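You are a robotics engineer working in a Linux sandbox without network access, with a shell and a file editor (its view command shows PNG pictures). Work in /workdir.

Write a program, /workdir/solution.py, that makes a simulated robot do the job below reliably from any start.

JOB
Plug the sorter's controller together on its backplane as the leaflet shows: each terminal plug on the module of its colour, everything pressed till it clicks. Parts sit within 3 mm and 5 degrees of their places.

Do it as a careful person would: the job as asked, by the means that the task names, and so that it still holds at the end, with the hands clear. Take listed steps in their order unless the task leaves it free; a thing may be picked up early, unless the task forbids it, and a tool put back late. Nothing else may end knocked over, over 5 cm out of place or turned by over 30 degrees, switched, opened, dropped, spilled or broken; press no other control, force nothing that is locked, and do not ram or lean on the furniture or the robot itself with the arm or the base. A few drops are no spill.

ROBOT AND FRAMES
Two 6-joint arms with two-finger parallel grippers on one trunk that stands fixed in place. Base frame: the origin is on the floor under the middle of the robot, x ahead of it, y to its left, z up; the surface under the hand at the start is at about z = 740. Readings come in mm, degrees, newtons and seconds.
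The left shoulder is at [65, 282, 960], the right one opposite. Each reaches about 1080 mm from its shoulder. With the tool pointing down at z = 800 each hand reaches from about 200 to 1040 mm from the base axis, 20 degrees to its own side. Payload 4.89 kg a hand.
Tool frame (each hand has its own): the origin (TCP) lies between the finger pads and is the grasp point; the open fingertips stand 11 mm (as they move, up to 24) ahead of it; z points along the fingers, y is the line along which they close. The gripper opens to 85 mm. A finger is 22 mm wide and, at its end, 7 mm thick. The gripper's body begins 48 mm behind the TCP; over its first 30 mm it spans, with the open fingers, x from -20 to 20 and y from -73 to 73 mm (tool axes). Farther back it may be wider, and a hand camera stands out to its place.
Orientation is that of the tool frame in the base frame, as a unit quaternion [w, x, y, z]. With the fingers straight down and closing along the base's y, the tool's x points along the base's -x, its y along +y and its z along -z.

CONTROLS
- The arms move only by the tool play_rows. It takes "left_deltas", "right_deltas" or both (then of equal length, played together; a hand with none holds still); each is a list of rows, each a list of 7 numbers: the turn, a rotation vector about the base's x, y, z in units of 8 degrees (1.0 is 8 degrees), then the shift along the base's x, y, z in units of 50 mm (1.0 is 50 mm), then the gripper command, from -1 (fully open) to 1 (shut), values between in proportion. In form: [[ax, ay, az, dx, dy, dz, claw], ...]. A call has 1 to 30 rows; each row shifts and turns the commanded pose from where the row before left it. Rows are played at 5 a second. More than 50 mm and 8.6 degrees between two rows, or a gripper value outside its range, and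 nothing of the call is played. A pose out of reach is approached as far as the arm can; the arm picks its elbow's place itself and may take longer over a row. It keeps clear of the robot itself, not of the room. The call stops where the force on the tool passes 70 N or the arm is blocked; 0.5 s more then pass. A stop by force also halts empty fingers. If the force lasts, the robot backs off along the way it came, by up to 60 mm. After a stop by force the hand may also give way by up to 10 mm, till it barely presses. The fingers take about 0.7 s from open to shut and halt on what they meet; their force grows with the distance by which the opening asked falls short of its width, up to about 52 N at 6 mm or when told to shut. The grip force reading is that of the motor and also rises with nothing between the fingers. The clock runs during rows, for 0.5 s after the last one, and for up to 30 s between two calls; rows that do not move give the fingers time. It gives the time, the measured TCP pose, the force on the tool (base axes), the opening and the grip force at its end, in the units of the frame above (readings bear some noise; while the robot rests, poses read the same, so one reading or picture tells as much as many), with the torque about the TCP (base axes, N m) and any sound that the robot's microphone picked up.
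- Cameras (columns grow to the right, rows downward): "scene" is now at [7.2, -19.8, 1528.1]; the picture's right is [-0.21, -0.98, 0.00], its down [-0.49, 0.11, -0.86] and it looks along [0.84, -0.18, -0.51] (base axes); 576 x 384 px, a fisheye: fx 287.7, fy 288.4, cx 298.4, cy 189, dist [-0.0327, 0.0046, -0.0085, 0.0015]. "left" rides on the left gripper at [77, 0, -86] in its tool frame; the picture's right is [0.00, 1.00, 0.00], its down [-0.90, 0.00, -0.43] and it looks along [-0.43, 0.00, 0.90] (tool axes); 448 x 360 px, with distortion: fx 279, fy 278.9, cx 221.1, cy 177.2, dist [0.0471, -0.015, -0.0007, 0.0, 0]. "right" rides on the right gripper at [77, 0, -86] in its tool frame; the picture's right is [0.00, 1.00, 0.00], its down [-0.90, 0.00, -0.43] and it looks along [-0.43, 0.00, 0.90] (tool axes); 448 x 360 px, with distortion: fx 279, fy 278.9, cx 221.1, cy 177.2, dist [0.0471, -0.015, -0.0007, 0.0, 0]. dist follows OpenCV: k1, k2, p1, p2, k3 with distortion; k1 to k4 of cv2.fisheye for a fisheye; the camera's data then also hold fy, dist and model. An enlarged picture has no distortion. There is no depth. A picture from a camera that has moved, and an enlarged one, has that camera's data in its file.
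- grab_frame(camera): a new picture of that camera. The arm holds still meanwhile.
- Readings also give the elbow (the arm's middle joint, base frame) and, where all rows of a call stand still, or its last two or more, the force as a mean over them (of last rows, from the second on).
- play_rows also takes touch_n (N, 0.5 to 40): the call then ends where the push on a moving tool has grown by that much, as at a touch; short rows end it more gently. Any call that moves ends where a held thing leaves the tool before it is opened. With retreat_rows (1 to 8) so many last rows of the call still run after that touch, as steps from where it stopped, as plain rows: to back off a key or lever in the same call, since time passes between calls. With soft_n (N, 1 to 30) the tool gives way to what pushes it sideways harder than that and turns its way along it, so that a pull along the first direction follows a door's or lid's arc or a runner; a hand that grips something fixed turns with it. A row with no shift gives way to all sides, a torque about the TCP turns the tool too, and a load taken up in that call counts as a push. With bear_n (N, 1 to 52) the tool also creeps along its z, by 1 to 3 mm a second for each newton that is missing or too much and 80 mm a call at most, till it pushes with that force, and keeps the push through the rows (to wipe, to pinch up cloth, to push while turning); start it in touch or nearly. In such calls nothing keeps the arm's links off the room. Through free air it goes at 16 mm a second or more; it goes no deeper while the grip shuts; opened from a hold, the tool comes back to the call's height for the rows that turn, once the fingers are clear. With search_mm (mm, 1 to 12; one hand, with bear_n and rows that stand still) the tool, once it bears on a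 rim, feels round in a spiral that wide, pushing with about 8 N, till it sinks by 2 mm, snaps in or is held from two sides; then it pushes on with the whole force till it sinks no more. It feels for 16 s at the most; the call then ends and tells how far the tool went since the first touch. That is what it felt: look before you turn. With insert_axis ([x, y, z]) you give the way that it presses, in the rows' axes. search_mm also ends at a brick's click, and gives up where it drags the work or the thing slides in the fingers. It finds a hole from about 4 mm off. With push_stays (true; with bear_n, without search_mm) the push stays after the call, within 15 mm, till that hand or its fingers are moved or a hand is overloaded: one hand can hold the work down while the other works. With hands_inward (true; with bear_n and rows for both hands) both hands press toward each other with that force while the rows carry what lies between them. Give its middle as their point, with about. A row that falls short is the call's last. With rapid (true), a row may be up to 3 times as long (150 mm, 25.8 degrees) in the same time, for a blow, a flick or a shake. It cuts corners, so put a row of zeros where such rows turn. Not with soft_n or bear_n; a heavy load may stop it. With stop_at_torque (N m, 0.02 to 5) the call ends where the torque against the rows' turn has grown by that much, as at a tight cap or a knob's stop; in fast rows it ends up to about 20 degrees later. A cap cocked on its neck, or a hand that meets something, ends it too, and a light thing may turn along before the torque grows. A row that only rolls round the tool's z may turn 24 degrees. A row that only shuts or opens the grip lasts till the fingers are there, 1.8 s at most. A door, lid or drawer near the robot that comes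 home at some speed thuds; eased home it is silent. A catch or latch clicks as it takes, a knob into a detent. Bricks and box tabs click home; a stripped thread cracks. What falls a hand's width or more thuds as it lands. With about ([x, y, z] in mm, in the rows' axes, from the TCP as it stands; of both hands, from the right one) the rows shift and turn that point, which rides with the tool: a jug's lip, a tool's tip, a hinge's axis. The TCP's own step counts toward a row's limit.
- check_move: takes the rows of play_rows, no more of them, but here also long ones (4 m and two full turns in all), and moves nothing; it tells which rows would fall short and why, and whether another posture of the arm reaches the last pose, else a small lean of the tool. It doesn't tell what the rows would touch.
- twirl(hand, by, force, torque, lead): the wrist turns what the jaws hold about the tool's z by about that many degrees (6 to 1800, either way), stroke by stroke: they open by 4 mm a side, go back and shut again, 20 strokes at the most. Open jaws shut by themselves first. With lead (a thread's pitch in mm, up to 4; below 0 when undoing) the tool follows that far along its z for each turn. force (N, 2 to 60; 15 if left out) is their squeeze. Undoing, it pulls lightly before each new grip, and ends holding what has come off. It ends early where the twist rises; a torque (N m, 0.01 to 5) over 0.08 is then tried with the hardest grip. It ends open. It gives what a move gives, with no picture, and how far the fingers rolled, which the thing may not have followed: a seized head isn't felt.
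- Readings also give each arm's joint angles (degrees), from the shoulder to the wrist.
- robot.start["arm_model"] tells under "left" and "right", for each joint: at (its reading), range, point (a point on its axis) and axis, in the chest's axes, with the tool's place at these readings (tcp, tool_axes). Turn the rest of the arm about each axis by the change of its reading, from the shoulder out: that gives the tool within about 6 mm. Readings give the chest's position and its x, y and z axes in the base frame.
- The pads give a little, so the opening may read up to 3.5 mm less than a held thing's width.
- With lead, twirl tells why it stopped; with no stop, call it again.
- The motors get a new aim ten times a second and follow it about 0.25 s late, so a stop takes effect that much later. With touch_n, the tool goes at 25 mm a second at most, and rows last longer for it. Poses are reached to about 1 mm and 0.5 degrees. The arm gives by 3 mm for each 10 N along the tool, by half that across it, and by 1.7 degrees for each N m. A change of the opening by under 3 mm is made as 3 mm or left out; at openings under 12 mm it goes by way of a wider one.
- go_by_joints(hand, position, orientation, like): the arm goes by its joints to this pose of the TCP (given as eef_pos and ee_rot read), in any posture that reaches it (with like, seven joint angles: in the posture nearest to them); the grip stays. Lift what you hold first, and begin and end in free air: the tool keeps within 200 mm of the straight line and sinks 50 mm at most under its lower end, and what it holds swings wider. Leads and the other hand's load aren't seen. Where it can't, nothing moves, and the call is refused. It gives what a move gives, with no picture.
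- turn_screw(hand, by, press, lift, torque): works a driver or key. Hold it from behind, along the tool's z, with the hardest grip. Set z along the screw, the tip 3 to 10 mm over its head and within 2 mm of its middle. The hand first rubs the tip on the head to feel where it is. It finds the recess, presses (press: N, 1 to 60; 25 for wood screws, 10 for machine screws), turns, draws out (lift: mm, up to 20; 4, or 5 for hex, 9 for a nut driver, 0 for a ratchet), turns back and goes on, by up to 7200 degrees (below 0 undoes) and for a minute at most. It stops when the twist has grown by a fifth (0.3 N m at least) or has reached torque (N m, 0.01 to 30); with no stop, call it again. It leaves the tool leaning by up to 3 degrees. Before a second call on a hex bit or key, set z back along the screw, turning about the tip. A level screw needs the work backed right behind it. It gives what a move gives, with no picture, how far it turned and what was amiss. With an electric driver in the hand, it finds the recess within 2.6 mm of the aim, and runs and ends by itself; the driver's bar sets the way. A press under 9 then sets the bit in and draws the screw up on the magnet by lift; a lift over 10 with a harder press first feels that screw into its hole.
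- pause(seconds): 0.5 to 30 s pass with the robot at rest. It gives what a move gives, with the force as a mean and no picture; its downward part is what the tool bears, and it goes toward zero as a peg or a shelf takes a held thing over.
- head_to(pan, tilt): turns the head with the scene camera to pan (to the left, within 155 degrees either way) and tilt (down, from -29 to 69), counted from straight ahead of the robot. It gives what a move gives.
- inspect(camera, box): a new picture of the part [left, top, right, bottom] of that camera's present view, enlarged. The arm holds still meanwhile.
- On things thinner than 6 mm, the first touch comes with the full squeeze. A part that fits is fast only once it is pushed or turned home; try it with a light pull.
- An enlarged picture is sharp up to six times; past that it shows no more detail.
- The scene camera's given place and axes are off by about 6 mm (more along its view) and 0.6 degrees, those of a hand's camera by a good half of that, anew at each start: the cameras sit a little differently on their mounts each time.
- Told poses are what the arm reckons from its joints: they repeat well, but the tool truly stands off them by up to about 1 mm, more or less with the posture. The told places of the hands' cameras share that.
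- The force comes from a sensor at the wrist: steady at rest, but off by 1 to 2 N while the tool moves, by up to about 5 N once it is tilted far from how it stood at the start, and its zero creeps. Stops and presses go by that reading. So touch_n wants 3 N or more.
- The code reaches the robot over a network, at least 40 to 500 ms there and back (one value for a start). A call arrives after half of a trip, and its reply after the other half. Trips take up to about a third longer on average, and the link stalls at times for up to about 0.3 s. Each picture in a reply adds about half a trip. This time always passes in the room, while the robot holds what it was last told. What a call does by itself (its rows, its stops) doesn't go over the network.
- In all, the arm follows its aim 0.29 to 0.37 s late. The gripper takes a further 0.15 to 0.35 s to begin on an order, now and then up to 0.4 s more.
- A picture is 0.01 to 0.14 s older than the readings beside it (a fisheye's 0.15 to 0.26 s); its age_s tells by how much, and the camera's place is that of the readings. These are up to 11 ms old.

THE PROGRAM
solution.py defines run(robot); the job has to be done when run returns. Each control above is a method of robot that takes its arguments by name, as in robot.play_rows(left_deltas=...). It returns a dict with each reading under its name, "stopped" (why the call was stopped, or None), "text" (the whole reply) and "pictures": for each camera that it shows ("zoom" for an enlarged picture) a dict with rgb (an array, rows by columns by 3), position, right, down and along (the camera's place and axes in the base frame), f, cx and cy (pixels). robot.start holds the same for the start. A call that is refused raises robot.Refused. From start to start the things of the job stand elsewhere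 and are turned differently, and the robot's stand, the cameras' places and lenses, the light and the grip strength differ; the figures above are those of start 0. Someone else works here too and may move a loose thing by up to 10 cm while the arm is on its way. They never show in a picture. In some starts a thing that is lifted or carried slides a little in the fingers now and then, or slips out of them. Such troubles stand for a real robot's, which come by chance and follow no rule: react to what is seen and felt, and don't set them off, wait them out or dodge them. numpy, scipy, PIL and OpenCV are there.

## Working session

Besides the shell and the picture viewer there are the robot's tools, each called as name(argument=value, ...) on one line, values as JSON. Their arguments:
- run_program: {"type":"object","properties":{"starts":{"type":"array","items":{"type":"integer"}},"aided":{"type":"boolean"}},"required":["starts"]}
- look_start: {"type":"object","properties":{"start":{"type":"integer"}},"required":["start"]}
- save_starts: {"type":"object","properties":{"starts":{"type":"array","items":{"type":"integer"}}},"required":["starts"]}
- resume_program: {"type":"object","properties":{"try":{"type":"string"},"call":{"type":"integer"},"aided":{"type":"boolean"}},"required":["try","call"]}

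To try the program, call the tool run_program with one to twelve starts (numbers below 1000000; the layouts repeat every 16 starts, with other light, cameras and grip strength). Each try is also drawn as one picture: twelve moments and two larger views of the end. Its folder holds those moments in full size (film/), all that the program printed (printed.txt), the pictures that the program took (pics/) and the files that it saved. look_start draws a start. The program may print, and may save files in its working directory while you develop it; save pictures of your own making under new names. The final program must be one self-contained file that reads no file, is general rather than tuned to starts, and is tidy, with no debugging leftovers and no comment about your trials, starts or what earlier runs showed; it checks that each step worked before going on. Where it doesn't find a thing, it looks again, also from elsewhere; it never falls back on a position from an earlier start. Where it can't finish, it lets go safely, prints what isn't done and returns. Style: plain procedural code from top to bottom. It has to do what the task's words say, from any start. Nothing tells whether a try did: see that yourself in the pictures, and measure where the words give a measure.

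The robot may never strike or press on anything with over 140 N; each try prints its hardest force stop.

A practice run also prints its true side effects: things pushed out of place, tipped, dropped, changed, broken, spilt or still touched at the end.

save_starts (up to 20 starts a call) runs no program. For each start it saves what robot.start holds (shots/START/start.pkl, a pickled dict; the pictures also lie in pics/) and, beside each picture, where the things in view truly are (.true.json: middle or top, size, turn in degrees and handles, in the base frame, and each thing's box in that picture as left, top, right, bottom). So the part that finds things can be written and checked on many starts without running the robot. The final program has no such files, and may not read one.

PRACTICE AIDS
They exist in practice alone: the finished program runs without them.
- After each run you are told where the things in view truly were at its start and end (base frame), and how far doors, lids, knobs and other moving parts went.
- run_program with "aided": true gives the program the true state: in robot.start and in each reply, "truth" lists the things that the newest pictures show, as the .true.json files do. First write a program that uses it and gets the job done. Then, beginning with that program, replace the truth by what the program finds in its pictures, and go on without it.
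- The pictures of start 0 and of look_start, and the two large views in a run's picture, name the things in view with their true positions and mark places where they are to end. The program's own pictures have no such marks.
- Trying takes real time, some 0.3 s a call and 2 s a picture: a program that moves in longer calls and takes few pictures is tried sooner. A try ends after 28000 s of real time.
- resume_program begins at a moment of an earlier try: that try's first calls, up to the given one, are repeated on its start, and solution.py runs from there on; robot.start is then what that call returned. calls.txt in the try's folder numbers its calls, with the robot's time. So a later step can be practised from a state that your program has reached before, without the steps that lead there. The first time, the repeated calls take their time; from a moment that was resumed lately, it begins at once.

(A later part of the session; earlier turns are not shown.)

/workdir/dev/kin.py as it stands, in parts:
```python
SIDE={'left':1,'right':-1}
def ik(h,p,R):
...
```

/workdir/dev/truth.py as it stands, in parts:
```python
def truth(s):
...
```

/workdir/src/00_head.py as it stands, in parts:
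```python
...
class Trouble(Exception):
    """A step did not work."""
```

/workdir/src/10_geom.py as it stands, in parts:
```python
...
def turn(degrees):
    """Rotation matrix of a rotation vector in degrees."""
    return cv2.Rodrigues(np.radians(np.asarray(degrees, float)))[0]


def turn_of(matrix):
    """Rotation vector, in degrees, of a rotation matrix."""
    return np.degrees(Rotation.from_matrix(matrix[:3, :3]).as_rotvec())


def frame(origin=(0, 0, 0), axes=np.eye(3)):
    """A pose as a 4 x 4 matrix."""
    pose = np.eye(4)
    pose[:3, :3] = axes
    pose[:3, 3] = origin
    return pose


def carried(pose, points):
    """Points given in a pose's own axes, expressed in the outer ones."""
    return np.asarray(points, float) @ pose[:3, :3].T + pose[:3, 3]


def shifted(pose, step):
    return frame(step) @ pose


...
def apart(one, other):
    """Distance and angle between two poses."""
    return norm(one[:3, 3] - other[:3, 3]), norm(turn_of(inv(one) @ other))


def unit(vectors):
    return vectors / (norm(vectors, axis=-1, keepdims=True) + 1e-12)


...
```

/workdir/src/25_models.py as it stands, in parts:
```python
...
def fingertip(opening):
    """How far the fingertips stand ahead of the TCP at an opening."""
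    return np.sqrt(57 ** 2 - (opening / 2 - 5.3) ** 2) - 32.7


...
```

```bash
cd /workdir/dev; cat load.py head.py truth.py t1.py kin.py lib0.py; cat ../solution.py
```

```text
import os
os.environ['OMP_NUM_THREADS']=os.environ['OPENBLAS_NUM_THREADS']='1'
DEBUG={}
import glob
exec(open('/workdir/dev/head.py').read()); exec(open('/workdir/dev/truth.py').read())
cv2.setNumThreads(1)
def dbg(*a,**k): pass
for _f in sorted(glob.glob('/workdir/src/*.py')): exec(compile(open(_f).read(),_f,'exec'))
import cv2
import numpy as np
from numpy.lib.stride_tricks import sliding_window_view
from numpy.linalg import inv, norm
from scipy import ndimage
from scipy.optimize import least_squares
from scipy.spatial.transform import Rotation
import pickle,time,sys,glob,json
np.set_printoptions(suppress=True,linewidth=160)
def as_view(pic,mount=np.eye(4)):
    A=np.array([pic['right'],pic['down'],pic['along']]).T
    A=Rotation.from_matrix(A).as_matrix()
    return dict(told=frame(pic['position'],A),pose=frame(pic['position'],A)@mount,f=pic['f'],centre=np.array([pic['cx'],pic['cy']]),image=pic['rgb'].astype(np.float32),fingers=[])
def overlay(view,bodies,s=2,col=(255,0,255),gamma=.7):
    im=cv2.resize((255*(np.clip(view['image'],0,255)/255)**gamma).astype('u1'),None,fx=s,fy=s,interpolation=cv2.INTER_CUBIC)
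    flat=flatten(view,list(bodies)+view['fingers'])
    for m,p in bodies:
        _,px,_=visible_edges(view,flat,m,p,2.5)
        for q in ((px+.5)*s-.5).round().astype(int): im[q[1],q[0]]=col
    return im
def sheet(ims,path,cols=3):
    h=max(i.shape[0] for i in ims); w=max(i.shape[1] for i in ims)
    W=np.zeros((h*((len(ims)+cols-1)//cols),w*cols,3),'u1')
    for k,i in enumerate(ims): W[h*(k//cols):h*(k//cols)+i.shape[0],w*(k%cols):w*(k%cols)+i.shape[1]]=i
    cv2.imwrite(path,W[...,::-1])
def truth(s):
    d={}
    for c in ['scene','left','right']:
        for t in json.load(open(f'/workdir/shots/{s%16}/pics/000_{c}.true.json'))['things']: d[(t['name'],tuple(t['centre']))]=t
    out=[t for t in d.values() if t['name']!='leaflet']
    if s%16==2: out.append(dict(name='red terminal plug',centre=[831,-527,747],yaw=-69,tilt=90,size=[15,32,24]))
    if s%16==3: out.append(dict(name='red terminal plug',centre=[963,-335,747],yaw=-80,tilt=90,size=[15,32,24]))
    return out
exec(open('/workdir/dev/load.py').read())
def mk(pic):
    v=as_view(pic); v['image']=v['image']*(BENCH_COLOUR/bench_colour(v['image'])); v['bench']=740.; return v
kinds=[dict(sort='module',colour=c,model=module_model(w,c in PLUGS)) for c,w,_ in MODULES[1:]+MODULES[:1]]+[dict(sort='relay',colour=c,model=relay_model()) for c in ('orange','orange','orange','white')]+[dict(sort='plug',colour=c,model=plug_model()) for c in PLUGS[::-1]]
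PL=dict(colour='green',model=backplane_model())
for s in map(int,sys.argv[1:]):
    LL=pickle.load(open(f'/workdir/runs/007_start{s}/log.pkl','rb')); views=[mk(e['pic']) for e in LL[:9]]
    t0=time.time()
    r=slide_search(PL,views[0],[frame((890,0,740),turn(Z*(a-90))) for a in range(-16,17,4)],170,64)
    P,sh=refine(PL['model'],r[0][1],views[:1],(10,10,8,.5,.5,4),steps=(3,3,2,2,1,1))
    print('start',s,'plate',round(r[0][0],2),round(sh,2),P[:3,3].round(),round(heading(P[:,0]),1),round(time.time()-t0,1))
    known=[(PL['model'],P)]; T=truth(s)
    for k in kinds:
        DEBUG['log']=[]; t0=time.time()
        f=find_in_views(k,views,known,lambda p: not(abs(carried(inv(P),p)[0])<230 and carried(inv(P),p)[1]>185) and abs(carried(inv(P),p)[0])<680 and carried(inv(P),p)[1]>-400)
        if not f: print(k['colour'],k['sort'],'NOT FOUND',[l[:3] for l in DEBUG['log']]); continue
        q,pose=f[0]; known.append((k['model'],pose)); c=carried(pose,k['model']['middle'])
        t=min([t for t in T if t['name'].startswith(k['colour']) and t['name'].endswith(k['sort'])],key=lambda t:norm(c-t['centre']))
        l=max(DEBUG['log'],key=lambda l:l[1]); alt=[x for x in l[3] if x[2]>20][0]
        print(f"{k['colour']:7}{k['sort']:7} q={q:.2f} {l[2][0]:.2f}",(c-t['centre']).round(),'yaw',round((heading(pose[:,2])-t['yaw']+90)%360-90),'up',pose[2,:3].round().astype(int),'margin',alt[0]-l[3][0][0],'others',[float(x[1]) for x in DEBUG['log'] if x is not l and x[1]>0],len(DEBUG['log']),round(time.time()-t0,1))
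    ims=[]
    for i in (1,0,8):
        im=overlay(views[i],known,1); im[views[i]['bare']]//=2; ims.append(im)
    sheet(ims,f'/workdir/pics/s{s}.png')
SIDE={'left':1,'right':-1}
def ik(h,p,R):
    s=SIDE[h]; z=R[:,2]
    W=np.array(p,float)-242*z-[60,420*s,960]
    r=np.hypot(W[0],W[1]); phi=np.arctan2(W[1],W[0])+s*np.arcsin(134/r)
    er=np.array([np.cos(phi),np.sin(phi),0]); el=np.array([-er[1],er[0],0])
    a=np.cross(z,el); a/=np.linalg.norm(a)
    V=W-100*a; u,v=V@er,V[2]; d=np.hypot(u,v)
    c=(d*d-425**2-392**2)/(2*425*392)
    if c>1: return None,d
    q4=np.arccos(c); q2=np.arctan2(u,v)-np.arctan2(392*np.sin(q4),425+392*c)
    q5=q2+q4-np.arctan2(a@er,a[2])+np.pi/2
    q6=np.arccos(z@el)
    q7=s*np.arctan2(R[:,1]@a,-R[:,0]@a)
    return np.degrees([-s*phi,q2,0,q4,q5,q6,q7]),d
import numpy as np, cv2, pickle
from scipy.spatial.transform import Rotation as Rot
def rv(v): return Rot.from_rotvec(np.radians(np.asarray(v,float))).as_matrix()
DOWN=np.diag([-1.,1,-1])
S={}
LOG=[]
def pose(h):
    r=S['r']; q=r[h+'_ee_rot']
    return np.array(r[h+'_eef_pos'],float),Rot.from_quat([q[1],q[2],q[3],q[0]]).as_matrix()
def go(robot,h,p,R,g=-1,step=35,astep=7,still=2,**kw):
    p0,R0=pose(h)
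    d=np.array(p,float)-p0; w=np.degrees(Rot.from_matrix(R@R0.T).as_rotvec())
    n=int(max(1,np.ceil(np.linalg.norm(d)/step),np.ceil(np.linalg.norm(w)/astep)))
    rows=[[*(w/n/8),*(d/n/50),g]]*n+[[0,0,0,0,0,0,g]]*still
    rows=[[float(x) for x in r] for r in rows]
    for i in range(0,len(rows),30):
        S['r']=robot.play_rows(**{h+'_deltas':rows[i:i+30]},**kw)
        if S['r']['stopped']: print('stopped',S['r']['stopped']); break
    p1,R1=pose(h)
    return np.round(p1-p,1),np.round(np.degrees(Rot.from_matrix(R1@R.T).as_rotvec()),2)
CAMP=np.array([77,0,-86.]); a=np.arcsin(0.4315)
CAMR=np.array([[0,1,0],[-np.cos(a),0,-np.sin(a)],[-np.sin(a),0,np.cos(a)]]).T
def shot(robot,h,P,rad,tag):
    p,R=pose(h); c=(R@CAMR).T@(np.array(P)-p-R@CAMP)
    k=robot.start['pictures'][h]
    u=k['cx']+k['f']*c[0]/c[2]; v=k['cy']+k['f']*c[1]/c[2]; r=max(30,k['f']*rad/c[2])
    box=[max(0,u-r*1.244),max(0,v-r),min(448,u+r*1.244),min(360,v+r)]
    r=robot.inspect(camera=h,box=[int(round(b)) for b in box])
    LOG.append(dict(tag=tag,hand=h,pic=r['pictures']['zoom'],p=p,R=R,box=box,reply={k:v for k,v in r.items() if k!='pictures'}))
def view(robot,h,P,dist,az,off,rad,tag,g=-1):
    """camera looks at P from dist, ray leaning off deg from vertical toward azimuth az"""
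    ray_t=15.0
    tilt=off-ray_t
    R=rv([0,0,az])@rv([0,-tilt,0])@DOWN
    d=rv([0,0,az])@np.array([np.sin(np.radians(off)),0,-np.cos(np.radians(off))])
    p=np.array(P)-d*dist-R@CAMP
    e=go(robot,h,p,R,g)
    shot(robot,h,P,rad,tag)
    return e
import numpy as np, cv2, pickle
from scipy.spatial.transform import Rotation as Rot
def rv(v): return Rot.from_rotvec(np.radians(np.asarray(v,float))).as_matrix()
DOWN=np.diag([-1.,1,-1])
S={}
LOG=[]
def pose(h):
    r=S['r']; q=r[h+'_ee_rot']
    return np.array(r[h+'_eef_pos'],float),Rot.from_quat([q[1],q[2],q[3],q[0]]).as_matrix()
def go(robot,h,p,R,g=-1,step=35,astep=7,still=2,**kw):
    p0,R0=pose(h)
    d=np.array(p,float)-p0; w=np.degrees(Rot.from_matrix(R@R0.T).as_rotvec())
    n=int(max(1,np.ceil(np.linalg.norm(d)/step),np.ceil(np.linalg.norm(w)/astep)))
    rows=[[*(w/n/8),*(d/n/50),g]]*n+[[0,0,0,0,0,0,g]]*still
    rows=[[float(x) for x in r] for r in rows]
    for i in range(0,len(rows),30):
        S['r']=robot.play_rows(**{h+'_deltas':rows[i:i+30]},**kw)
        if S['r']['stopped']: print('stopped',S['r']['stopped']); break
    p1,R1=pose(h)
    return np.round(p1-p,1),np.round(np.degrees(Rot.from_matrix(R1@R.T).as_rotvec()),2)
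CAMP=np.array([77,0,-86.]); a=np.arcsin(0.4315)
CAMR=np.array([[0,1,0],[-np.cos(a),0,-np.sin(a)],[-np.sin(a),0,np.cos(a)]]).T
def shot(robot,h,P,rad,tag):
    p,R=pose(h); c=(R@CAMR).T@(np.array(P)-p-R@CAMP)
    k=robot.start['pictures'][h]
    u=k['cx']+k['f']*c[0]/c[2]; v=k['cy']+k['f']*c[1]/c[2]; r=max(30,k['f']*rad/c[2])
    box=[max(0,u-r*1.244),max(0,v-r),min(448,u+r*1.244),min(360,v+r)]
    r=robot.inspect(camera=h,box=[int(round(b)) for b in box])
    LOG.append(dict(tag=tag,hand=h,pic=r['pictures']['zoom'],p=p,R=R,box=box,reply={k:v for k,v in r.items() if k!='pictures'}))
def view(robot,h,P,dist,az,off,rad,tag,g=-1):
    """camera looks at P from dist, ray leaning off deg from vertical toward azimuth az"""
    ray_t=15.0
    tilt=off-ray_t
    R=rv([0,0,az])@rv([0,-tilt,0])@DOWN
    d=rv([0,0,az])@np.array([np.sin(np.radians(off)),0,-np.cos(np.radians(off))])
    p=np.array(P)-d*dist-R@CAMP
    e=go(robot,h,p,R,g)
    shot(robot,h,P,rad,tag)
    return e
def run(robot):
    S['r']=robot.start
    go(robot,'right',[450,-560,1050],DOWN); go(robot,'left',[450,560,1050],DOWN)
    k=robot.start['pictures']['scene']; u,v=int(k['cx']),int(k['cy'])
    for pan,tilt in [(0,38),(20,38),(40,38),(36,53),(12,53),(-12,53),(-36,53),(-40,38),(-20,38)]:
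        robot.head_to(pan=pan,tilt=tilt)
        LOG.append(dict(tag='tile',pic=robot.inspect(camera='scene',box=[u-55,v-55,u+55,v+55])['pictures']['zoom']))
    for az,off,dist in ((20,30,260),(90,40,230),(-90,-30,240),(-30,25,240)):
        view(robot,'right',[850,-60,755],dist,az,off,130,'plate')
        shot(robot,'right',[860,-120,755],70,'platez')
    pickle.dump(LOG,open('log.pkl','wb'))
```

View /workdir/start0/pics/000_scene.png

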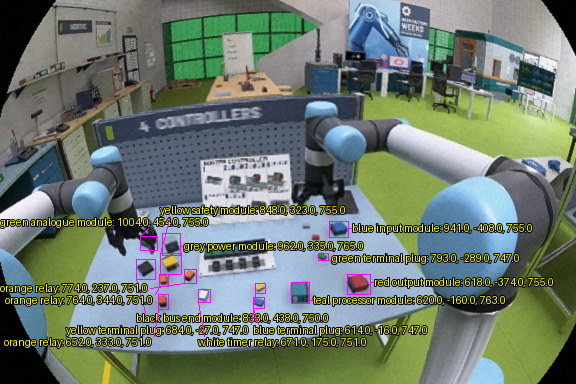

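```bash
cd /workdir; ls pics | head -80; cat dev/measure.py; python3 - <<'E'
exec(open('/workdir/dev/load.py').read())
for s in range(16):
    T=truth(s)
    print(s,' '.join(f"{t['name'].split()[0][:3]}{t['name'].split()[-1][0].upper()}({t['centre'][0]},{t['centre'][1]},{t['yaw']})" for t in T))
E
```

```text
m1.png
m2.png
s4.png
s5.png
exec(open('/workdir/dev/head.py').read())
for f in ('10_geom','20_shapes','30_fit'): exec(open(f'/workdir/src/{f}.py').read())
def plate(d):
    f=loft([ring(d['pw'],d['pd'],0,2.5,2.5,d['px'],d['py']),ring(d['pw'],d['pd'],d['pz'],2.5,2.5,d['px'],d['py'])],'steel')
    f+=block(d['rw'],d['rd'],d['pz']+.01,d['rz'],0,'rail',d['rx'],d['ry'])
    f+=block(d['cw'],2*d['wi'],d['pz']+.01,d['gz']-.2,0,'dark')
    f+=patch(d['gw'],d['gd'],0,0,d['gz'],'board')
    for s in (0,180):
        f+=moved(loft([ring(d['cw'],d['wo']-d['wi'],d['pz']+.01,y=(d['wo']+d['wi'])/2),ring(d['cw'],d['wo']-d['wi'],d['wz1'],y=(d['wo']+d['wi'])/2),ring(d['cw'],d['wt'],d['wz'],y=d['wo']-d['wt']/2)],'dark'),frame(axes=turn(Z*s)))
    for i in range(7):
        x=d['b%d'%i]
        f+=loft([ring(d['bw'],d['bd'],d['gz'],d['bc'],0,x,d['by']),ring(d['bw'],d['bd'],d['bz']-d['bb'],d['bc'],0,x,d['by']),ring(d['bw']-2*d['bb'],d['bd']-2*d['bb'],d['bz'],d['bc']-.586*d['bb'],0,x,d['by'])],'black')
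    for i in range(4):
        x=d['sx']+d['sp']*(i-1.5); y=d['sy']
        f+=block(d['sw'],d['sd'],d['rz'],d['sz'],d['sb'],'black',x,y)
        f+=loft([ring(d['tw'],d['td'],d['sz'],0,0,x,y),ring(d['tw'],d['td'],d['tz'],0,0,x,y),ring(d['hw']+2*d['hb'],d['hd']+2*d['hb'],d['tz'],d['hc']+.586*d['hb'],0,x,y),ring(d['hw'],d['hd'],d['tz']-d['hbz'],d['hc'],0,x,y),ring(d['hw'],d['hd'],d['hz'],d['hc'],0,x,y)],'black','brass')
        for a in (-1,0,1):
            for b in (-1,1): f+=disc(d['kd'],x+a*d['kx'],y+b*d['ky'],d['kz'],'screw')
    return f
PLATE=dict(pw=292,pd=174,px=0,py=-43,rw=218,rd=33,rz=9,rx=0,ry=-85.3,cw=250,wi=29.6,wo=35,wz1=23,wz=27,wt=1.5,cz=14,gz=14.3,gw=240,gd=38,
 b0=-96,b1=-47,b2=-8,b3=23,b4=54,b5=85,b6=111,bw=8,bd=30,bc=2.5,by=0,bz=21,bb=.6,sx=-.5,sp=51,sy=-85.3,sw=26,sd=52,sz=18.5,sb=.6,tw=26,td=34,tz=25.5,hw=19,hd=26,hb=.8,hbz=1.5,hc=4,hz=18.7,kd=4.4,kx=7.8,ky=21.8,kz=19.3)
def fit(fn,d,pose,pics,mount,free_mount=True,fixed=(),steps=(4,4,3,2,2,1,1,1),sd=2.,tilt=.01,zs=3,show=None,vs=(.4,.05),extra=None):
    keys=[k for k in d if k not in fixed]; n=len(pics); d=dict(d); d0=dict(d)
    off=np.zeros((n,6)); m=np.array(mount,float); pose0=pose; ch=np.zeros(6)
    def cam(i,m,off): 
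        t=as_views[i]['told']; return nudged(t,off[i])@frame(m[:3],turn(m[3:]))
    as_views=[as_view(p) if 'rgb' in p else p for p in pics]
    for step in steps:
        faces=fn(d); model=build(faces); Q=np.array([q for q,_ in faces])
        dQ=np.array([(np.array([q for q,_ in fn({**d,k:d[k]+.01})])-Q)/.01 for k in keys]).reshape(len(keys),-1,4,3)
        A=Q.reshape(-1,3); B=np.roll(Q,1,1).reshape(-1,3); dA=dQ.reshape(len(keys),-1,3); dB=np.roll(dQ,1,2).reshape(len(keys),-1,3)
        ms=[]
        for i,v in enumerate(as_views):
            v['pose']=cam(i,m,off); mt=match_edges(v,model,nudged(pose0,ch),extra[i] if extra else [],step)
            if mt is None: continue
            P=mt['points']; e=B-A; t=np.clip(np.einsum('nec,ec->ne',P[:,None]-A,e)/((e*e).sum(1)+1e-9),0,1)
            j=norm(A+t[...,None]*e-P[:,None],axis=2).argmin(1); t=t[np.arange(len(P)),j][:,None]
            mt['dP']=dA[:,j]*(1-t)+dB[:,j]*t; mt['i']=i; ms.append(mt)
        W=np.concatenate([mt['weights'] for mt in ms])
        def res(x):
            r=[]
            for mt in ms:
                v=dict(mt['view']); v['pose']=cam(mt['i'],m+x[:6],off+x[12:12+6*n].reshape(n,6))
                r.append(misses({**mt,'view':v,'points':mt['points']+np.tensordot(x[12+6*n:],mt['dP'],1)},nudged(pose0,ch+x[6:12])))
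            return np.concatenate(r)/step
        N=12+6*n+len(keys); r0=res(np.zeros(N)); J=np.array([(res(e*1e-3)-r0)*1e3 for e in np.eye(N)])
        sig=np.r_[np.array([3,3,3,.4,.4,.4])*(1 if free_mount else .01),10,10,zs,tilt,tilt,10,np.tile([vs[0]]*3+[vs[1]]*3,n),[sd]*len(keys)]
        cur=np.r_[m-(0 if free_mount else mount),ch,off.ravel(),[d[k]-d0[k] for k in keys]]
        x=np.zeros(N); damp=np.r_[np.zeros(12+6*n),[3.]*len(keys)]
        for sc in (3,1.5,1,.7,.7):
            w=W/(1+((r0+x@J)/sc)**2)/6; H=J*w@J.T+np.diag(sig**-2+damp)
            x=-np.linalg.solve(H,J*w@r0+cur/sig**2)
        m=m+x[:6]; ch=ch+x[6:12]; off=off+x[12:12+6*n].reshape(n,6)
        for k,v in zip(keys,x[12+6*n:]): d[k]+=v
    r=r0+x@J; print('rms',np.sqrt(np.sum(w*r*r)/w.sum()).round(2),'good',np.sum(W*np.exp(-r*r/2))/sum(mt['clear'].sum() for mt in ms))
    pose=nudged(pose0,ch)
    print('mount',m.round(2),'middle',carried(pose,model['middle']).round(2),'origin',pose[:3,3].round(2),'ch',ch.round(2)); print('off rms',off.std(0).round(2))
    print(', '.join(f'{k}={d[k]:.2f}' for k in d))
    model=build(fn(d))
    for i,v in enumerate(as_views): v['pose']=cam(i,m,off)
    return d,pose,m,[overlay(as_views[i],[(model,pose)]) for i in (show or [])]
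0 greM(962.0,335.0,24.0) teaM(620.0,-160.0,81.0) bluM(941.0,-408.0,-85.0) redM(618.0,-374.0,-88.0) greM(1004.0,454.0,-121.0) yelM(848.0,323.0,-151.0) blaM(833.0,438.0,-56.0) greP(1003.0,-273.0,-12.0) bluP(614.0,-16.0,150.0) redP(913.0,-295.0,-17.0) greP(793.0,-289.0,-57.0) yelP(684.0,-27.0,28.0) oraR(774.0,237.0,150.0) whiR(671.0,175.0,-20.0) oraR(764.0,344.0,11.0) oraR(652.0,333.0,-169.0)
1 greM(688.0,198.0,28.0) teaM(652.0,-340.0,158.0) bluM(872.0,-348.0,35.0) redM(703.0,-126.0,56.0) greM(842.0,315.0,133.0) yelM(1016.0,5.0,108.0) blaM(694.0,337.0,-154.0) greP(687.0,-265.0,54.0) bluP(954.0,-187.0,63.0) redP(1085.0,-277.0,136.0) greP(727.0,-448.0,-22.0) yelP(868.0,-210.0,63.0) oraR(958.0,317.0,-154.0) whiR(651.0,-22.0,-139.0) oraR(833.0,194.0,-126.0) oraR(728.0,21.0,16.0)
2 greM(831.0,158.0,-10.0) teaM(715.0,-130.0,34.0) bluM(917.0,-382.0,72.0) redM(726.0,-316.0,-56.0) greM(1062.0,311.0,24.0) yelM(775.0,376.0,29.0) blaM(821.0,430.0,-108.0) greP(826.0,-314.0,-65.0) bluP(632.0,-383.0,111.0) greP(819.0,-245.0,-96.0) yelP(728.0,-405.0,157.0) oraR(589.0,70.0,175.0) whiR(692.0,-36.0,-57.0) oraR(861.0,309.0,154.0) oraR(936.0,141.0,-119.0) redP(831,-527,-69)
3 greM(788.0,306.0,-102.0) teaM(739.0,-161.0,67.0) bluM(732.0,-375.0,28.0) redM(678.0,106.0,122.0) greM(969.0,283.0,49.0) yelM(891.0,587.0,19.0) blaM(950.0,439.0,-148.0) greP(857.0,-72.0,99.0) bluP(756.0,-82.0,169.0) greP(820.0,-150.0,155.0) yelP(1012.0,-147.0,114.0) oraR(740.0,537.0,33.0) whiR(994.0,18.0,137.0) oraR(871.0,288.0,-174.0) oraR(662.0,275.0,-121.0) redP(963,-335,-80)
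4 greM(980.0,134.0,116.0) teaM(981.0,-308.0,68.0) bluM(788.0,-572.0,-176.0) redM(711.0,43.0,135.0) greM(605.0,196.0,-47.0) yelM(885.0,270.0,91.0) blaM(818.0,118.0,-99.0) greP(1044.0,-490.0,39.0) bluP(812.0,-420.0,-122.0) redP(937.0,-438.0,-4.0) greP(742.0,-282.0,131.0) yelP(850.0,-269.0,173.0) oraR(695.0,135.0,-64.0) whiR(725.0,-217.0,-12.0) oraR(898.0,118.0,162.0) oraR(777.0,240.0,119.0)
5 greM(852.0,427.0,89.0) teaM(931.0,-222.0,-53.0) bluM(874.0,-103.0,-67.0) redM(732.0,-323.0,37.0) greM(755.0,581.0,143.0) yelM(633.0,228.0,-16.0) blaM(993.0,241.0,170.0) greP(1012.0,158.0,-108.0) bluP(1015.0,-315.0,-71.0) redP(686.0,-208.0,24.0) greP(704.0,-115.0,-171.0) yelP(710.0,-17.0,175.0) oraR(725.0,60.0,-129.0) whiR(674.0,381.0,101.0) oraR(846.0,332.0,0.0) oraR(729.0,227.0,120.0)
6 greM(653.0,42.0,-174.0) teaM(835.0,-514.0,110.0) bluM(961.0,-265.0,-162.0) redM(949.0,-445.0,-14.0) greM(791.0,202.0,102.0) yelM(745.0,344.0,130.0) blaM(929.0,257.0,-153.0) greP(620.0,-243.0,148.0) bluP(747.0,-223.0,60.0) redP(690.0,-395.0,-41.0) greP(838.0,-345.0,-100.0) yelP(846.0,-283.0,5.0) oraR(961.0,149.0,-119.0) whiR(721.0,89.0,-96.0) oraR(854.0,415.0,86.0) oraR(988.0,44.0,-163.0)
7 greM(862.0,257.0,-123.0) teaM(982.0,-201.0,174.0) bluM(851.0,-382.0,154.0) redM(738.0,-261.0,-175.0) greM(890.0,141.0,-139.0) yelM(718.0,318.0,-6.0) blaM(1089.0,199.0,-27.0) greP(888.0,-253.0,-14.0) bluP(822.0,-265.0,-44.0) redP(711.0,-384.0,164.0) greP(704.0,-19.0,-14.0) yelP(950.0,-301.0,-152.0) oraR(771.0,140.0,-62.0) whiR(697.0,129.0,120.0) oraR(986.0,307.0,43.0) oraR(707.0,64.0,141.0)
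8 greM(946.0,484.0,67.0) teaM(1014.0,-91.0,169.0) bluM(772.0,-116.0,53.0) redM(726.0,-292.0,-153.0) greM(978.0,346.0,-157.0) yelM(860.0,339.0,164.0) blaM(665.0,118.0,176.0) greP(860.0,-88.0,148.0) bluP(823.0,-238.0,179.0) redP(1030.0,-225.0,7.0) greP(831.0,-407.0,99.0) yelP(733.0,119.0,-9.0) oraR(817.0,540.0,-11.0) whiR(636.0,201.0,-88.0) oraR(715.0,240.0,-83.0) oraR(873.0,630.0,145.0)
9 greM(853.0,243.0,26.0) teaM(812.0,-204.0,-2.0) bluM(934.0,-342.0,78.0) redM(670.0,41.0,-75.0) greM(844.0,387.0,-17.0) yelM(736.0,130.0,85.0) blaM(635.0,148.0,-57.0) greP(725.0,-42.0,40.0) bluP(790.0,-430.0,125.0) redP(857.0,-350.0,19.0) greP(996.0,-135.0,127.0) yelP(725.0,-280.0,109.0) oraR(702.0,253.0,59.0) whiR(1065.0,455.0,173.0) oraR(996.0,114.0,-6.0) oraR(754.0,341.0,167.0)
10 greM(737.0,386.0,8.0) teaM(830.0,-338.0,-149.0) bluM(640.0,-244.0,86.0) redM(969.0,-368.0,-111.0) greM(850.0,265.0,9.0) yelM(951.0,363.0,-108.0) blaM(646.0,173.0,116.0) greP(815.0,-552.0,163.0) bluP(742.0,43.0,-166.0) redP(765.0,-421.0,140.0) greP(992.0,-258.0,-170.0) yelP(1074.0,-439.0,-64.0) oraR(749.0,164.0,132.0) whiR(671.0,-120.0,-106.0) oraR(975.0,92.0,-65.0) oraR(770.0,236.0,179.0)
11 greM(813.0,191.0,-2.0) teaM(992.0,-189.0,-152.0) bluM(752.0,-501.0,130.0) redM(883.0,-435.0,141.0) greM(877.0,334.0,-7.0) yelM(888.0,448.0,71.0) blaM(753.0,379.0,97.0) greP(735.0,-143.0,26.0) bluP(1002.0,-277.0,-171.0) redP(801.0,-336.0,-20.0) greP(817.0,-231.0,-51.0) yelP(617.0,-364.0,85.0) oraR(720.0,72.0,-91.0) whiR(695.0,-45.0,167.0) oraR(740.0,292.0,-69.0) oraR(968.0,446.0,-136.0)
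12 greM(1034.0,321.0,-138.0) teaM(848.0,-483.0,-12.0) bluM(873.0,-374.0,41.0) redM(681.0,-310.0,-69.0) greM(876.0,198.0,13.0) yelM(921.0,287.0,80.0) blaM(807.0,336.0,-145.0) greP(624.0,-404.0,2.0) bluP(795.0,-176.0,59.0) redP(781.0,-519.0,-167.0) greP(930.0,-452.0,26.0) yelP(747.0,15.0,65.0) oraR(849.0,486.0,33.0) whiR(915.0,437.0,-17.0) oraR(685.0,159.0,31.0) oraR(647.0,278.0,150.0)
13 greM(875.0,196.0,149.0) teaM(751.0,-308.0,-99.0) bluM(737.0,-578.0,-54.0) redM(724.0,-419.0,-168.0) greM(997.0,375.0,-9.0) yelM(742.0,73.0,-80.0) blaM(1025.0,220.0,-166.0) greP(871.0,-587.0,67.0) bluP(840.0,-530.0,-57.0) redP(726.0,-152.0,-158.0) greP(691.0,-57.0,-1.0) yelP(866.0,-340.0,-23.0) oraR(783.0,147.0,-21.0) whiR(859.0,67.0,-169.0) oraR(603.0,123.0,-4.0) oraR(822.0,289.0,173.0)
14 greM(942.0,273.0,-60.0) teaM(662.0,7.0,159.0) bluM(803.0,-195.0,46.0) redM(1075.0,-170.0,77.0) greM(645.0,281.0,-12.0) yelM(912.0,505.0,-27.0) blaM(732.0,284.0,141.0) greP(722.0,-167.0,128.0) bluP(993.0,-17.0,-148.0) redP(860.0,-373.0,102.0) greP(937.0,-233.0,179.0) yelP(987.0,-78.0,-133.0) oraR(873.0,405.0,27.0) whiR(738.0,185.0,-137.0) oraR(815.0,526.0,118.0) oraR(823.0,257.0,82.0)
15 greM(830.0,449.0,-23.0) teaM(888.0,-439.0,106.0) bluM(891.0,-265.0,43.0) redM(636.0,-247.0,156.0) greM(973.0,243.0,-20.0) yelM(995.0,133.0,-56.0) blaM(619.0,131.0,-174.0) greP(663.0,-42.0,-77.0) bluP(982.0,-326.0,28.0) redP(795.0,-171.0,-123.0) greP(695.0,-147.0,-117.0) yelP(801.0,-327.0,-180.0) oraR(876.0,338.0,-132.0) whiR(986.0,50.0,-131.0) oraR(829.0,208.0,-41.0) oraR(726.0,97.0,-2.0)
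```

```bash
cd /workdir; python3 - <<'E'
exec(open('/workdir/dev/load.py').read())
for s in range(16):
    st=pickle.load(open(f'shots/{s}/start.pkl','rb'))
    L=[t for t in json.load(open(f'/workdir/shots/{s}/pics/000_scene.true.json'))['things'] if t['name']=='leaflet']
    print(s,st['chest position'],np.round(turn_of(np.array(st['chest axes'])),2),{k:v for k,v in L[0].items() if k not in('name','box')}, st['left_eef_pos'],st['right_eef_pos'])
print(st.keys()); print(st['arm_model']['right'])
print({k:v for k,v in st['pictures']['scene'].items() if k!='rgb'});print({k:v for k,v in st['pictures']['left'].items() if k!='rgb'})
E
```

```text
Traceback (most recent call last):
  File "<stdin>", line 5, in <module>
IndexError: list index out of range
```

View /workdir/pics/s4.png

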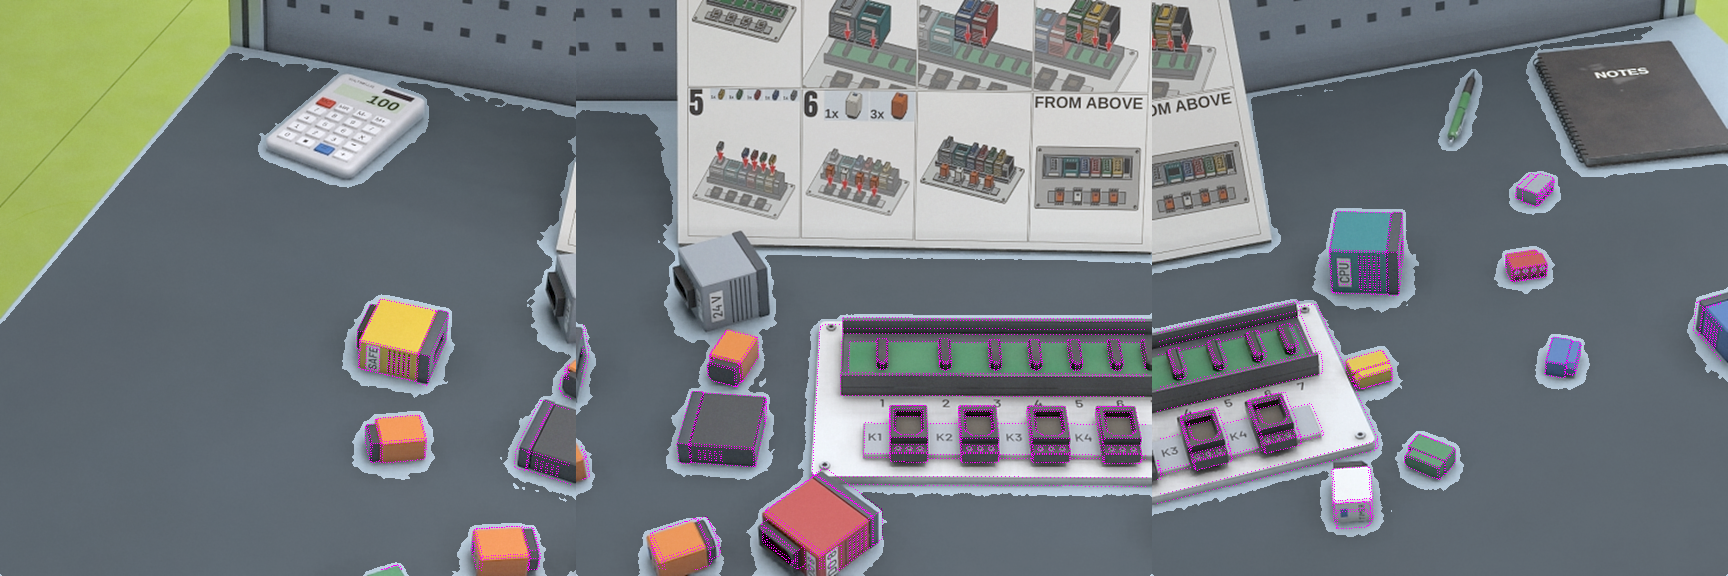

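```bash
cd /workdir; python3 - <<'E'
exec(open('/workdir/dev/load.py').read())
for s in range(16):
    st=pickle.load(open(f'shots/{s}/start.pkl','rb'))
    L=[t for c in ('scene','left','right') for t in json.load(open(f'/workdir/shots/{s}/pics/000_{c}.true.json'))['things'] if t['name']=='leaflet']
    print(s,st['chest position'],np.round(turn_of(np.array(st['chest axes'])),2),[(t['centre'],t['yaw']) for t in L[:1]], st['left_eef_pos'],st['right_eef_pos'])
print(st.keys()); print(st['arm_model']['right'])
print({k:v for k,v in st['pictures']['scene'].items() if k!='rgb'});print({k:v for k,v in st['pictures']['left'].items() if k!='rgb'})
E
```

```text
0 [-0.0, 0.0, 960.0] [0.   0.   0.01] [] [594.9, 306.6, 1047.0] [649.9, -216.8, 1082.9]
1 [-0.0, -0.1, 960.0] [0.   0.   0.01] [] [601.5, 264.9, 1014.8] [581.1, -152.9, 1074.9]
2 [0.1, -0.2, 959.9] [0.   0.   0.01] [] [632.1, 325.3, 1067.7] [504.1, -243.9, 1041.0]
3 [-0.1, 0.0, 960.1] [0.   0.   0.01] [] [607.5, 483.4, 1013.3] [555.2, -73.6, 1051.5]
4 [-0.1, -0.0, 959.9] [0.   0.   0.01] [] [573.3, 287.6, 1081.0] [650.8, -328.0, 992.4]
5 [0.0, 0.2, 960.1] [0.   0.   0.01] [] [629.6, 314.0, 1060.8] [627.1, -239.2, 994.9]
6 [0.2, 0.1, 960.0] [0.   0.   0.01] [] [660.5, 255.9, 1028.6] [636.7, -369.2, 1028.7]
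7 [-0.1, -0.1, 960.1] [0.   0.   0.01] [] [648.5, 280.0, 1090.7] [567.3, -298.5, 1000.8]
8 [-0.0, -0.2, 960.0] [0.   0.   0.01] [] [669.8, 449.4, 1027.6] [642.0, -82.2, 986.7]
9 [-0.1, -0.0, 960.0] [0.   0.   0.01] [] [610.7, 368.0, 1045.7] [544.5, -131.4, 1082.7]
10 [-0.0, -0.2, 960.0] [0.   0.   0.01] [] [528.5, 185.3, 1027.3] [536.7, -162.7, 1092.9]
11 [-0.1, -0.0, 960.0] [0.   0.   0.01] [] [592.5, 350.8, 1018.8] [669.7, -177.7, 995.1]
12 [0.1, 0.0, 959.9] [0.   0.   0.01] [] [538.5, 295.0, 1092.9] [520.4, -206.0, 1047.1]
13 [-0.1, 0.0, 959.9] [0.   0.   0.01] [] [647.5, 377.0, 1093.6] [610.9, -269.0, 1040.8]
14 [-0.0, -0.0, 959.9] [0.   0.   0.01] [] [648.3, 358.3, 1020.4] [546.3, -124.8, 1065.8]
15 [0.0, 0.0, 959.9] [0.   0.   0.01] [] [551.3, 325.8, 1075.9] [540.6, -148.7, 1050.9]
dict_keys(['stopped', 'text', 't', 'left_eef_pos', 'left_ee_rot', 'left_force', 'left_wrist_torque', 'left_width', 'left_grip_force', 'left_joint angles', 'left_elbow', 'right_eef_pos', 'right_ee_rot', 'right_force', 'right_wrist_torque', 'right_width', 'right_grip_force', 'right_joint angles', 'right_elbow', 'chest position', 'chest axes', 'head pan, tilt', 'pictures', 'arm_model'])
{'at': [15.39, 7.22, 0.0, 95.86, 103.12, 89.98, 15.42], 'range': [[-170.0, 170.0], [-95.0, 112.0], [0.0, 0.0], [2.0, 164.0], [-66.0, 273.0], [-170.0, 170.0], [-175.0, 175.0]], 'point': [[60.0, -420.0, 0.0], [23.4, -286.9, 0.0], [23.4, -286.9, 0.0], [109.7, -399.1, 421.6], [477.8, -297.8, 332.9], [444.1, -175.3, 332.9], [540.6, -148.7, 232.9]], 'axis': [[0.0, 0.0, 1.0], [-0.2653, 0.9642, 0.0], [0.0, 0.0, 0.0], [-0.2653, 0.9642, 0.0], [0.2653, -0.9642, 0.0], [-0.9642, -0.2653, -0.0005], [0.0004, 0.0005, -1.0]], 'slides': [False, False, False, False, False, False, False], 'tcp': [540.6, -148.7, 90.9], 'tool_axes':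 [[-1.0, 0.0005, -0.0004], [0.0005, 1.0, 0.0005], [0.0004, 0.0005, -1.0]]}
{'position': array([   0.6,    3.2, 1507. ]), 'right': array([ 0.0359, -0.9994,  0.    ]), 'down': array([-0.6895, -0.0248, -0.7238]), 'along': array([ 0.7234,  0.026 , -0.69  ]), 'f': 287.7, 'cx': 298.4, 'cy': 189.0, 'fy': 288.4, 'dist': array([-0.0327,  0.0046, -0.0085,  0.0015]), 'model': 'fisheye', 'age_s': 0.216}
{'position': array([ 474. ,  325.7, 1162.6]), 'right': array([-0.0001,  1.    ,  0.0011]), 'down': array([ 0.9039, -0.0003,  0.4279]), 'along': array([ 0.4279,  0.0011, -0.9039]), 'f': 279.0, 'cx': 221.1, 'cy': 177.2, 'fy': 278.9, 'dist': array([ 0.0471, -0.015 , -0.0007,  0.    ,  0.    ]), 'model': 'radial', 'age_s': 0.043}
```

```bash
cd /workdir; cat > src/50_arm.py <<'E'
# ------------------------------------------------- reach and room of the arms

def wrist_of(hand, place, along):
    """For a tool at a place pointing along a direction: the wrist's middle, the link
    that leads to it, the elbow's axis, and how far the arm is stretched."""
    wrist = place - 242 * along
    x, y, z = wrist - (60, 420 * SIDE[hand], 960)
    swing = np.arctan2(y, x) + SIDE[hand] * np.arcsin(134 / max(np.hypot(x, y), 134))
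    ahead, across = np.array([[np.cos(swing), np.sin(swing), 0], [-np.sin(swing), np.cos(swing), 0]])
    link = unit(along @ ahead * Z - along[2] * ahead)
    forearm = np.array([x, y, z]) - 100 * link
    return wrist, link, across, np.hypot(forearm @ ahead, forearm[2])


def roll_of(hand, tool):
    """The angle of the arm's last joint."""
    link = wrist_of(hand, tool[:3, 3], tool[:3, 2])[1]
    return np.degrees(np.arctan2(tool[:3, 1] @ link, -tool[:3, 0] @ link))


def rolled(hand, place, along, roll):
    """The tool's pose at a place, pointing along a direction, with the last joint at an angle."""
    link = wrist_of(hand, place, along)[1]
    return frame(place, turn(roll * along) @ np.column_stack([-link, np.cross(link, along), along]))


def reaches(hand, tool, reserve=1.0):
    _, _, across, stretch = wrist_of(hand, tool[:3, 3], tool[:3, 2])
    return (200 < stretch < 815 - 6 * reserve and abs(across @ tool[:3, 2]) < 0.92
            and abs(roll_of(hand, tool)) < 174 - 3 * reserve)


@lru_cache(maxsize=None)
def hand_balls(opening):
    """Balls (x, y, z, radius) that fill the hand, in the tool's axes."""
    tip, gap = fingertip(opening), opening / 2
    finger = [(x, gap + 3.75, tip - 3.75 - 6 * k, 3.75) for x in (-7.25, -2.4, 2.4, 7.25) for k in range(6)]
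    finger += [(x, gap + 9.5, tip - 11 - 7 * k, 4.5) for x in (-4, 4) for k in range(5)]
    finger += [(x, gap + y, tip - 47, 11) for x in (-9, 9) for y in (9, 22)]
    finger += list(np.linspace((0, gap + 22, tip - 52, 14), (0, 61, -62 - 0.28 * opening, 14), 4))
    body = [(0, y, z, 26) for y in (-24, 0, 24) for z in (-72, -92)]
    body += [(0, 0, z, 46) for z in range(-125, -240, -25)]
    body += [(80, 0, -100, 25), (50, 0, -112, 20), (-42, 0, -93, 19), (-42, 0, -111, 19)]
    return np.vstack([finger, np.array(finger) * (1, -1, 1, 1), body])


def arm_balls(hand, tool, opening, load=None):
    """Middles and radii of balls that fill the hand, the wrist and a held (model, pose in the tool)."""
    balls = hand_balls(round(opening))
    if load:
        model, pose = load
        points = model["middle"] + np.array(list(product((-1, 0, 1), repeat=3))) * (model["half"] - 3)
        balls = np.vstack([balls, np.column_stack([carried(pose, points), np.full(27, 5)])])
    wrist, link, across, _ = wrist_of(hand, tool[:3, 3], tool[:3, 2])
    joints = [wrist, wrist - 100 * link, wrist - 100 * link + 127 * SIDE[hand] * across]
    return np.vstack([carried(tool, balls[:, :3]), joints]), np.append(balls[:, 3], [78] * 3)


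def box_of(model, pose, growth=0.0):
    return pose @ frame(model["middle"]), model["half"] + growth


def obstacles(cell, bodies, growth=0.0):
    """The bench, the backplane, the leaflet and the bodies as boxes: poses and half sizes."""
    plate = cell["plate"]
    boxes = [(frame((0, 0, plate[2, 3] - 500)), (2000, 2000, 500)), box_of(*cell["leaflet"], 12),
             (plate @ frame((0, -35.5, 0)), (149, 87, 9)), (plate, (130, 35, 29.7)),
             (plate @ frame((0, SOCKET_ROW, 0)), (111, 17, 13))]
    for _, x in RELAYS:
        boxes += [(plate @ frame((x, SOCKET_ROW, 0)), half) for half in ((14, 26, 23.4), (14, 17, 29.7))]
    boxes += [box_of(model, pose, growth) for model, pose in bodies]
    return np.array([pose for pose, _ in boxes]), np.array([half for _, half in boxes], float)


def gaps(points, boxes):
    """The distance of every point from every box."""
    poses, halves = boxes
    local = (points - poses[:, None, :3, 3]) @ poses[:, :3, :3]
    return norm(np.maximum(abs(local) - halves[:, None], 0), axis=2)


def room(balls, boxes):
    return np.min(gaps(balls[0], boxes) - balls[1])


def backed(tool, distance):
    return tool @ frame((0, 0, -distance))


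# -------------------------------------------------------------------- moving

def tool_pose(cell, hand):
    w, x, y, z = cell["reading"][hand + "_ee_rot"]
    return frame(cell["reading"][hand + "_eef_pos"], Rotation.from_quat([x, y, z, w]).as_matrix())


def play(cell, hand, poses, rest=2, **options):
    """Takes a hand through poses and lets it rest for some rows; tells why it was stopped, if it was."""
    claw = 1 - 2 * min(cell["opening"][hand] / FULL_OPENING, 1)
    poses = [tool_pose(cell, hand)] + list(poses)
    rows = [[*turn_of(after @ inv(before)) / 8, *(after - before)[:3, 3] / 50, claw]
            for before, after in zip(poses, poses[1:])]
    rows = np.array(rows + [[0] * 6 + [claw]] * rest, float).tolist()
    for first in range(0, len(rows), 30):
        cell["reading"] = cell["robot"].play_rows(**{hand + "_deltas": rows[first:first + 30]}, **options)
        dbg_reply(cell["reading"])  #dbg
        if cell["reading"]["stopped"]:
            return cell["reading"]["stopped"]
    return None


def glide(hand, start, goal, stride=40.0):
    """Poses along a straight line, turning the way that the last joint allows."""
    rolls = roll_of(hand, start), roll_of(hand, goal)

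    def between(share):
        blend = (1 - share) * start + share * goal
        return rolled(hand, blend[:3, 3], unit(blend[:3, 2]), (1 - share) * rolls[0] + share * rolls[1])

    coarse = [between(share) for share in np.linspace(0, 1, 9)]
    count = int(8 * np.max([np.divide(apart(*pair), (stride, 7.5)) for pair in zip(coarse, coarse[1:])])) + 1
    return [between(k / count) for k in range(1, count + 1)]


def move(cell, hand, goal, stride=20.0):
    stopped = play(cell, hand, glide(hand, tool_pose(cell, hand), goal, stride))
    if stopped:
        raise Trouble(stopped)


def feel(cell, hand, goal, force=7.0, stride=5.0):
    """Creeps to a pose; tells why it stopped on the way, if it did."""
    return play(cell, hand, glide(hand, tool_pose(cell, hand), goal, stride), touch_n=force)


def set_fingers(cell, hand, opening):
    cell["opening"][hand] = opening
    play(cell, hand, [], 3)
    return cell["reading"][hand + "_width"]


def bodies_of(parts):
    return [(part["model"], part["pose"]) for part in parts if part["pose"] is not None]


def all_but(cell, part):
    return [other for other in cell["parts"] if other is not part]


def find_way(cell, hand, goal):
    """The lowest way to above a pose that passes over everything on the bench."""
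    start, held = tool_pose(cell, hand), cell["held"]
    load = (held["model"], held["in hand"]) if held else None
    opening = cell["reading"][hand + "_width"] if held else max(cell["opening"][hand], cell["reading"][hand + "_width"])
    boxes = obstacles(cell, bodies_of(all_but(cell, held)))
    boxes[1][0, 2] += CRUISING_HEIGHT - 10

    def clear(pose):
        return room(arm_balls(hand, pose, opening, load), boxes) > 10

    def lowest(pose):
        return next((rise for rise in range(0, 200, 5) if clear(shifted(pose, rise * Z))), 0)

    rises = lowest(start), lowest(goal)
    for extra, detour in product(range(0, 200, 15), (False, True)):
        stops = [shifted(pose, (rise + extra) * Z) for pose, rise in zip((start, goal), rises)]
        if detour:
            stops[1:1] = [rolled(hand, np.array([620, 250 * SIDE[hand], pose[2, 3]]), pose[:3, 2], roll_of(hand, pose))
                          for pose in stops]
        way = [pose for pair in zip(stops, stops[1:]) for pose in glide(hand, *pair)]
        if all(reaches(hand, pose, 0) and clear(pose) for pose in way):
            return glide(hand, start, stops[0], 25) + way
    raise Trouble("no free way for the arm")


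def travel(cell, hand, goal):
    """Takes a hand to a pose: up, across and gently down. The other hand is parked first."""
    for other in cell["out"] - {hand}:
        park(cell, other)
    cell["out"].add(hand)
    way = find_way(cell, hand, goal)
    stopped = play(cell, hand, way) or (way[-1][2, 3] > goal[2, 3] + 1 and feel(cell, hand, goal))
    if stopped:
        raise Trouble(stopped)
    if max(apart(tool_pose(cell, hand), goal)) > 2.5 and feel(cell, hand, goal):
        raise Trouble("the hand met something")
    if max(apart(tool_pose(cell, hand), goal)) > 4:
        raise Trouble("the arm fell short")


def park(cell, hand):
    goal = rolled(hand, np.array([430, 600 * SIDE[hand], cell["plate"][2, 3] + 310]), -Z, 0)
    cell["out"].discard(hand)
    stopped = play(cell, hand, find_way(cell, hand, goal))
    if stopped:
        cell["out"].add(hand)
        raise Trouble(stopped)


E
python3 - <<'E'
exec(open('/workdir/dev/load.py').read())
exec(open('/workdir/dev/kin.py').read())
rng=np.random.default_rng(0)
for h in SIDE:
  for i in range(3):
    T=frame((700,100,800),turn(rng.normal(size=3)*[20,20,90])@np.diag([-1.,1,-1]))
    q,d=ik(h,T[:3,3],T[:3,:3]); print(h,None if q is None else q.round(1),d,wrist_of(h,T[:3,3],T[:3,2])[3],roll_of(h,T),apart(T,rolled(h,T[:3,3],T[:3,2],roll_of(h,T))))
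st=pickle.load(open('shots/15/start.pkl','rb'))
for h in SIDE:
  T=tool_pose({'reading':st},h); print(arm_balls(h,T,85)[0][-3:].round(),st['arm_model'][h]['point'][4:])
E
```

```text
left [ 17.   42.7   0.   83.3 126.1  86.5 -74.6] 610.8361899711684 610.8361899712677 -74.62727769300471 (np.float64(0.0), np.float64(3.9571394506037984e-15))
left [ 18.4  41.2   0.   89.4 138.2  82.3 -50.5] 581.2378702463209 581.2378702464217 -50.53560569712477 (np.float64(0.0), np.float64(5.310683957656745e-15))
left [ 24.5  51.6   0.   67.2 103.3  63.3  36.7] 680.7612926374426 680.7612926375464 36.72014729489545 (np.float64(0.0), np.float64(3.0672089698915105e-15))
right [ 37.6  62.2   0.   48.1 105.2 117.8 -35.1] 746.2063464646668 746.2063464647782 35.077463047590214 (np.float64(0.0), np.float64(5.8850241412581925e-15))
right None 895.1519041522301 895.1519041523012 149.611466370231 (np.float64(0.0), np.float64(3.108270571847597e-14))
right [ 34.9  60.5   0.   49.2 105.6 107.6 -64.2] 743.0102761854589 743.0102761855621 64.20370700316715 (np.float64(0.0), np.float64(3.844793971616515e-15))
[[ 552.  326. 1318.]
 [ 452.  318. 1318.]
 [ 442.  444. 1318.]] [[441.7, 444.2, 358.1], [452.1, 317.7, 358.1], [551.6, 325.9, 257.9]]
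[[ 541. -149. 1293.]
 [ 444. -175. 1293.]
 [ 478. -298. 1293.]] [[477.8, -297.8, 332.9], [444.1, -175.3, 332.9], [540.6, -148.7, 232.9]]
```

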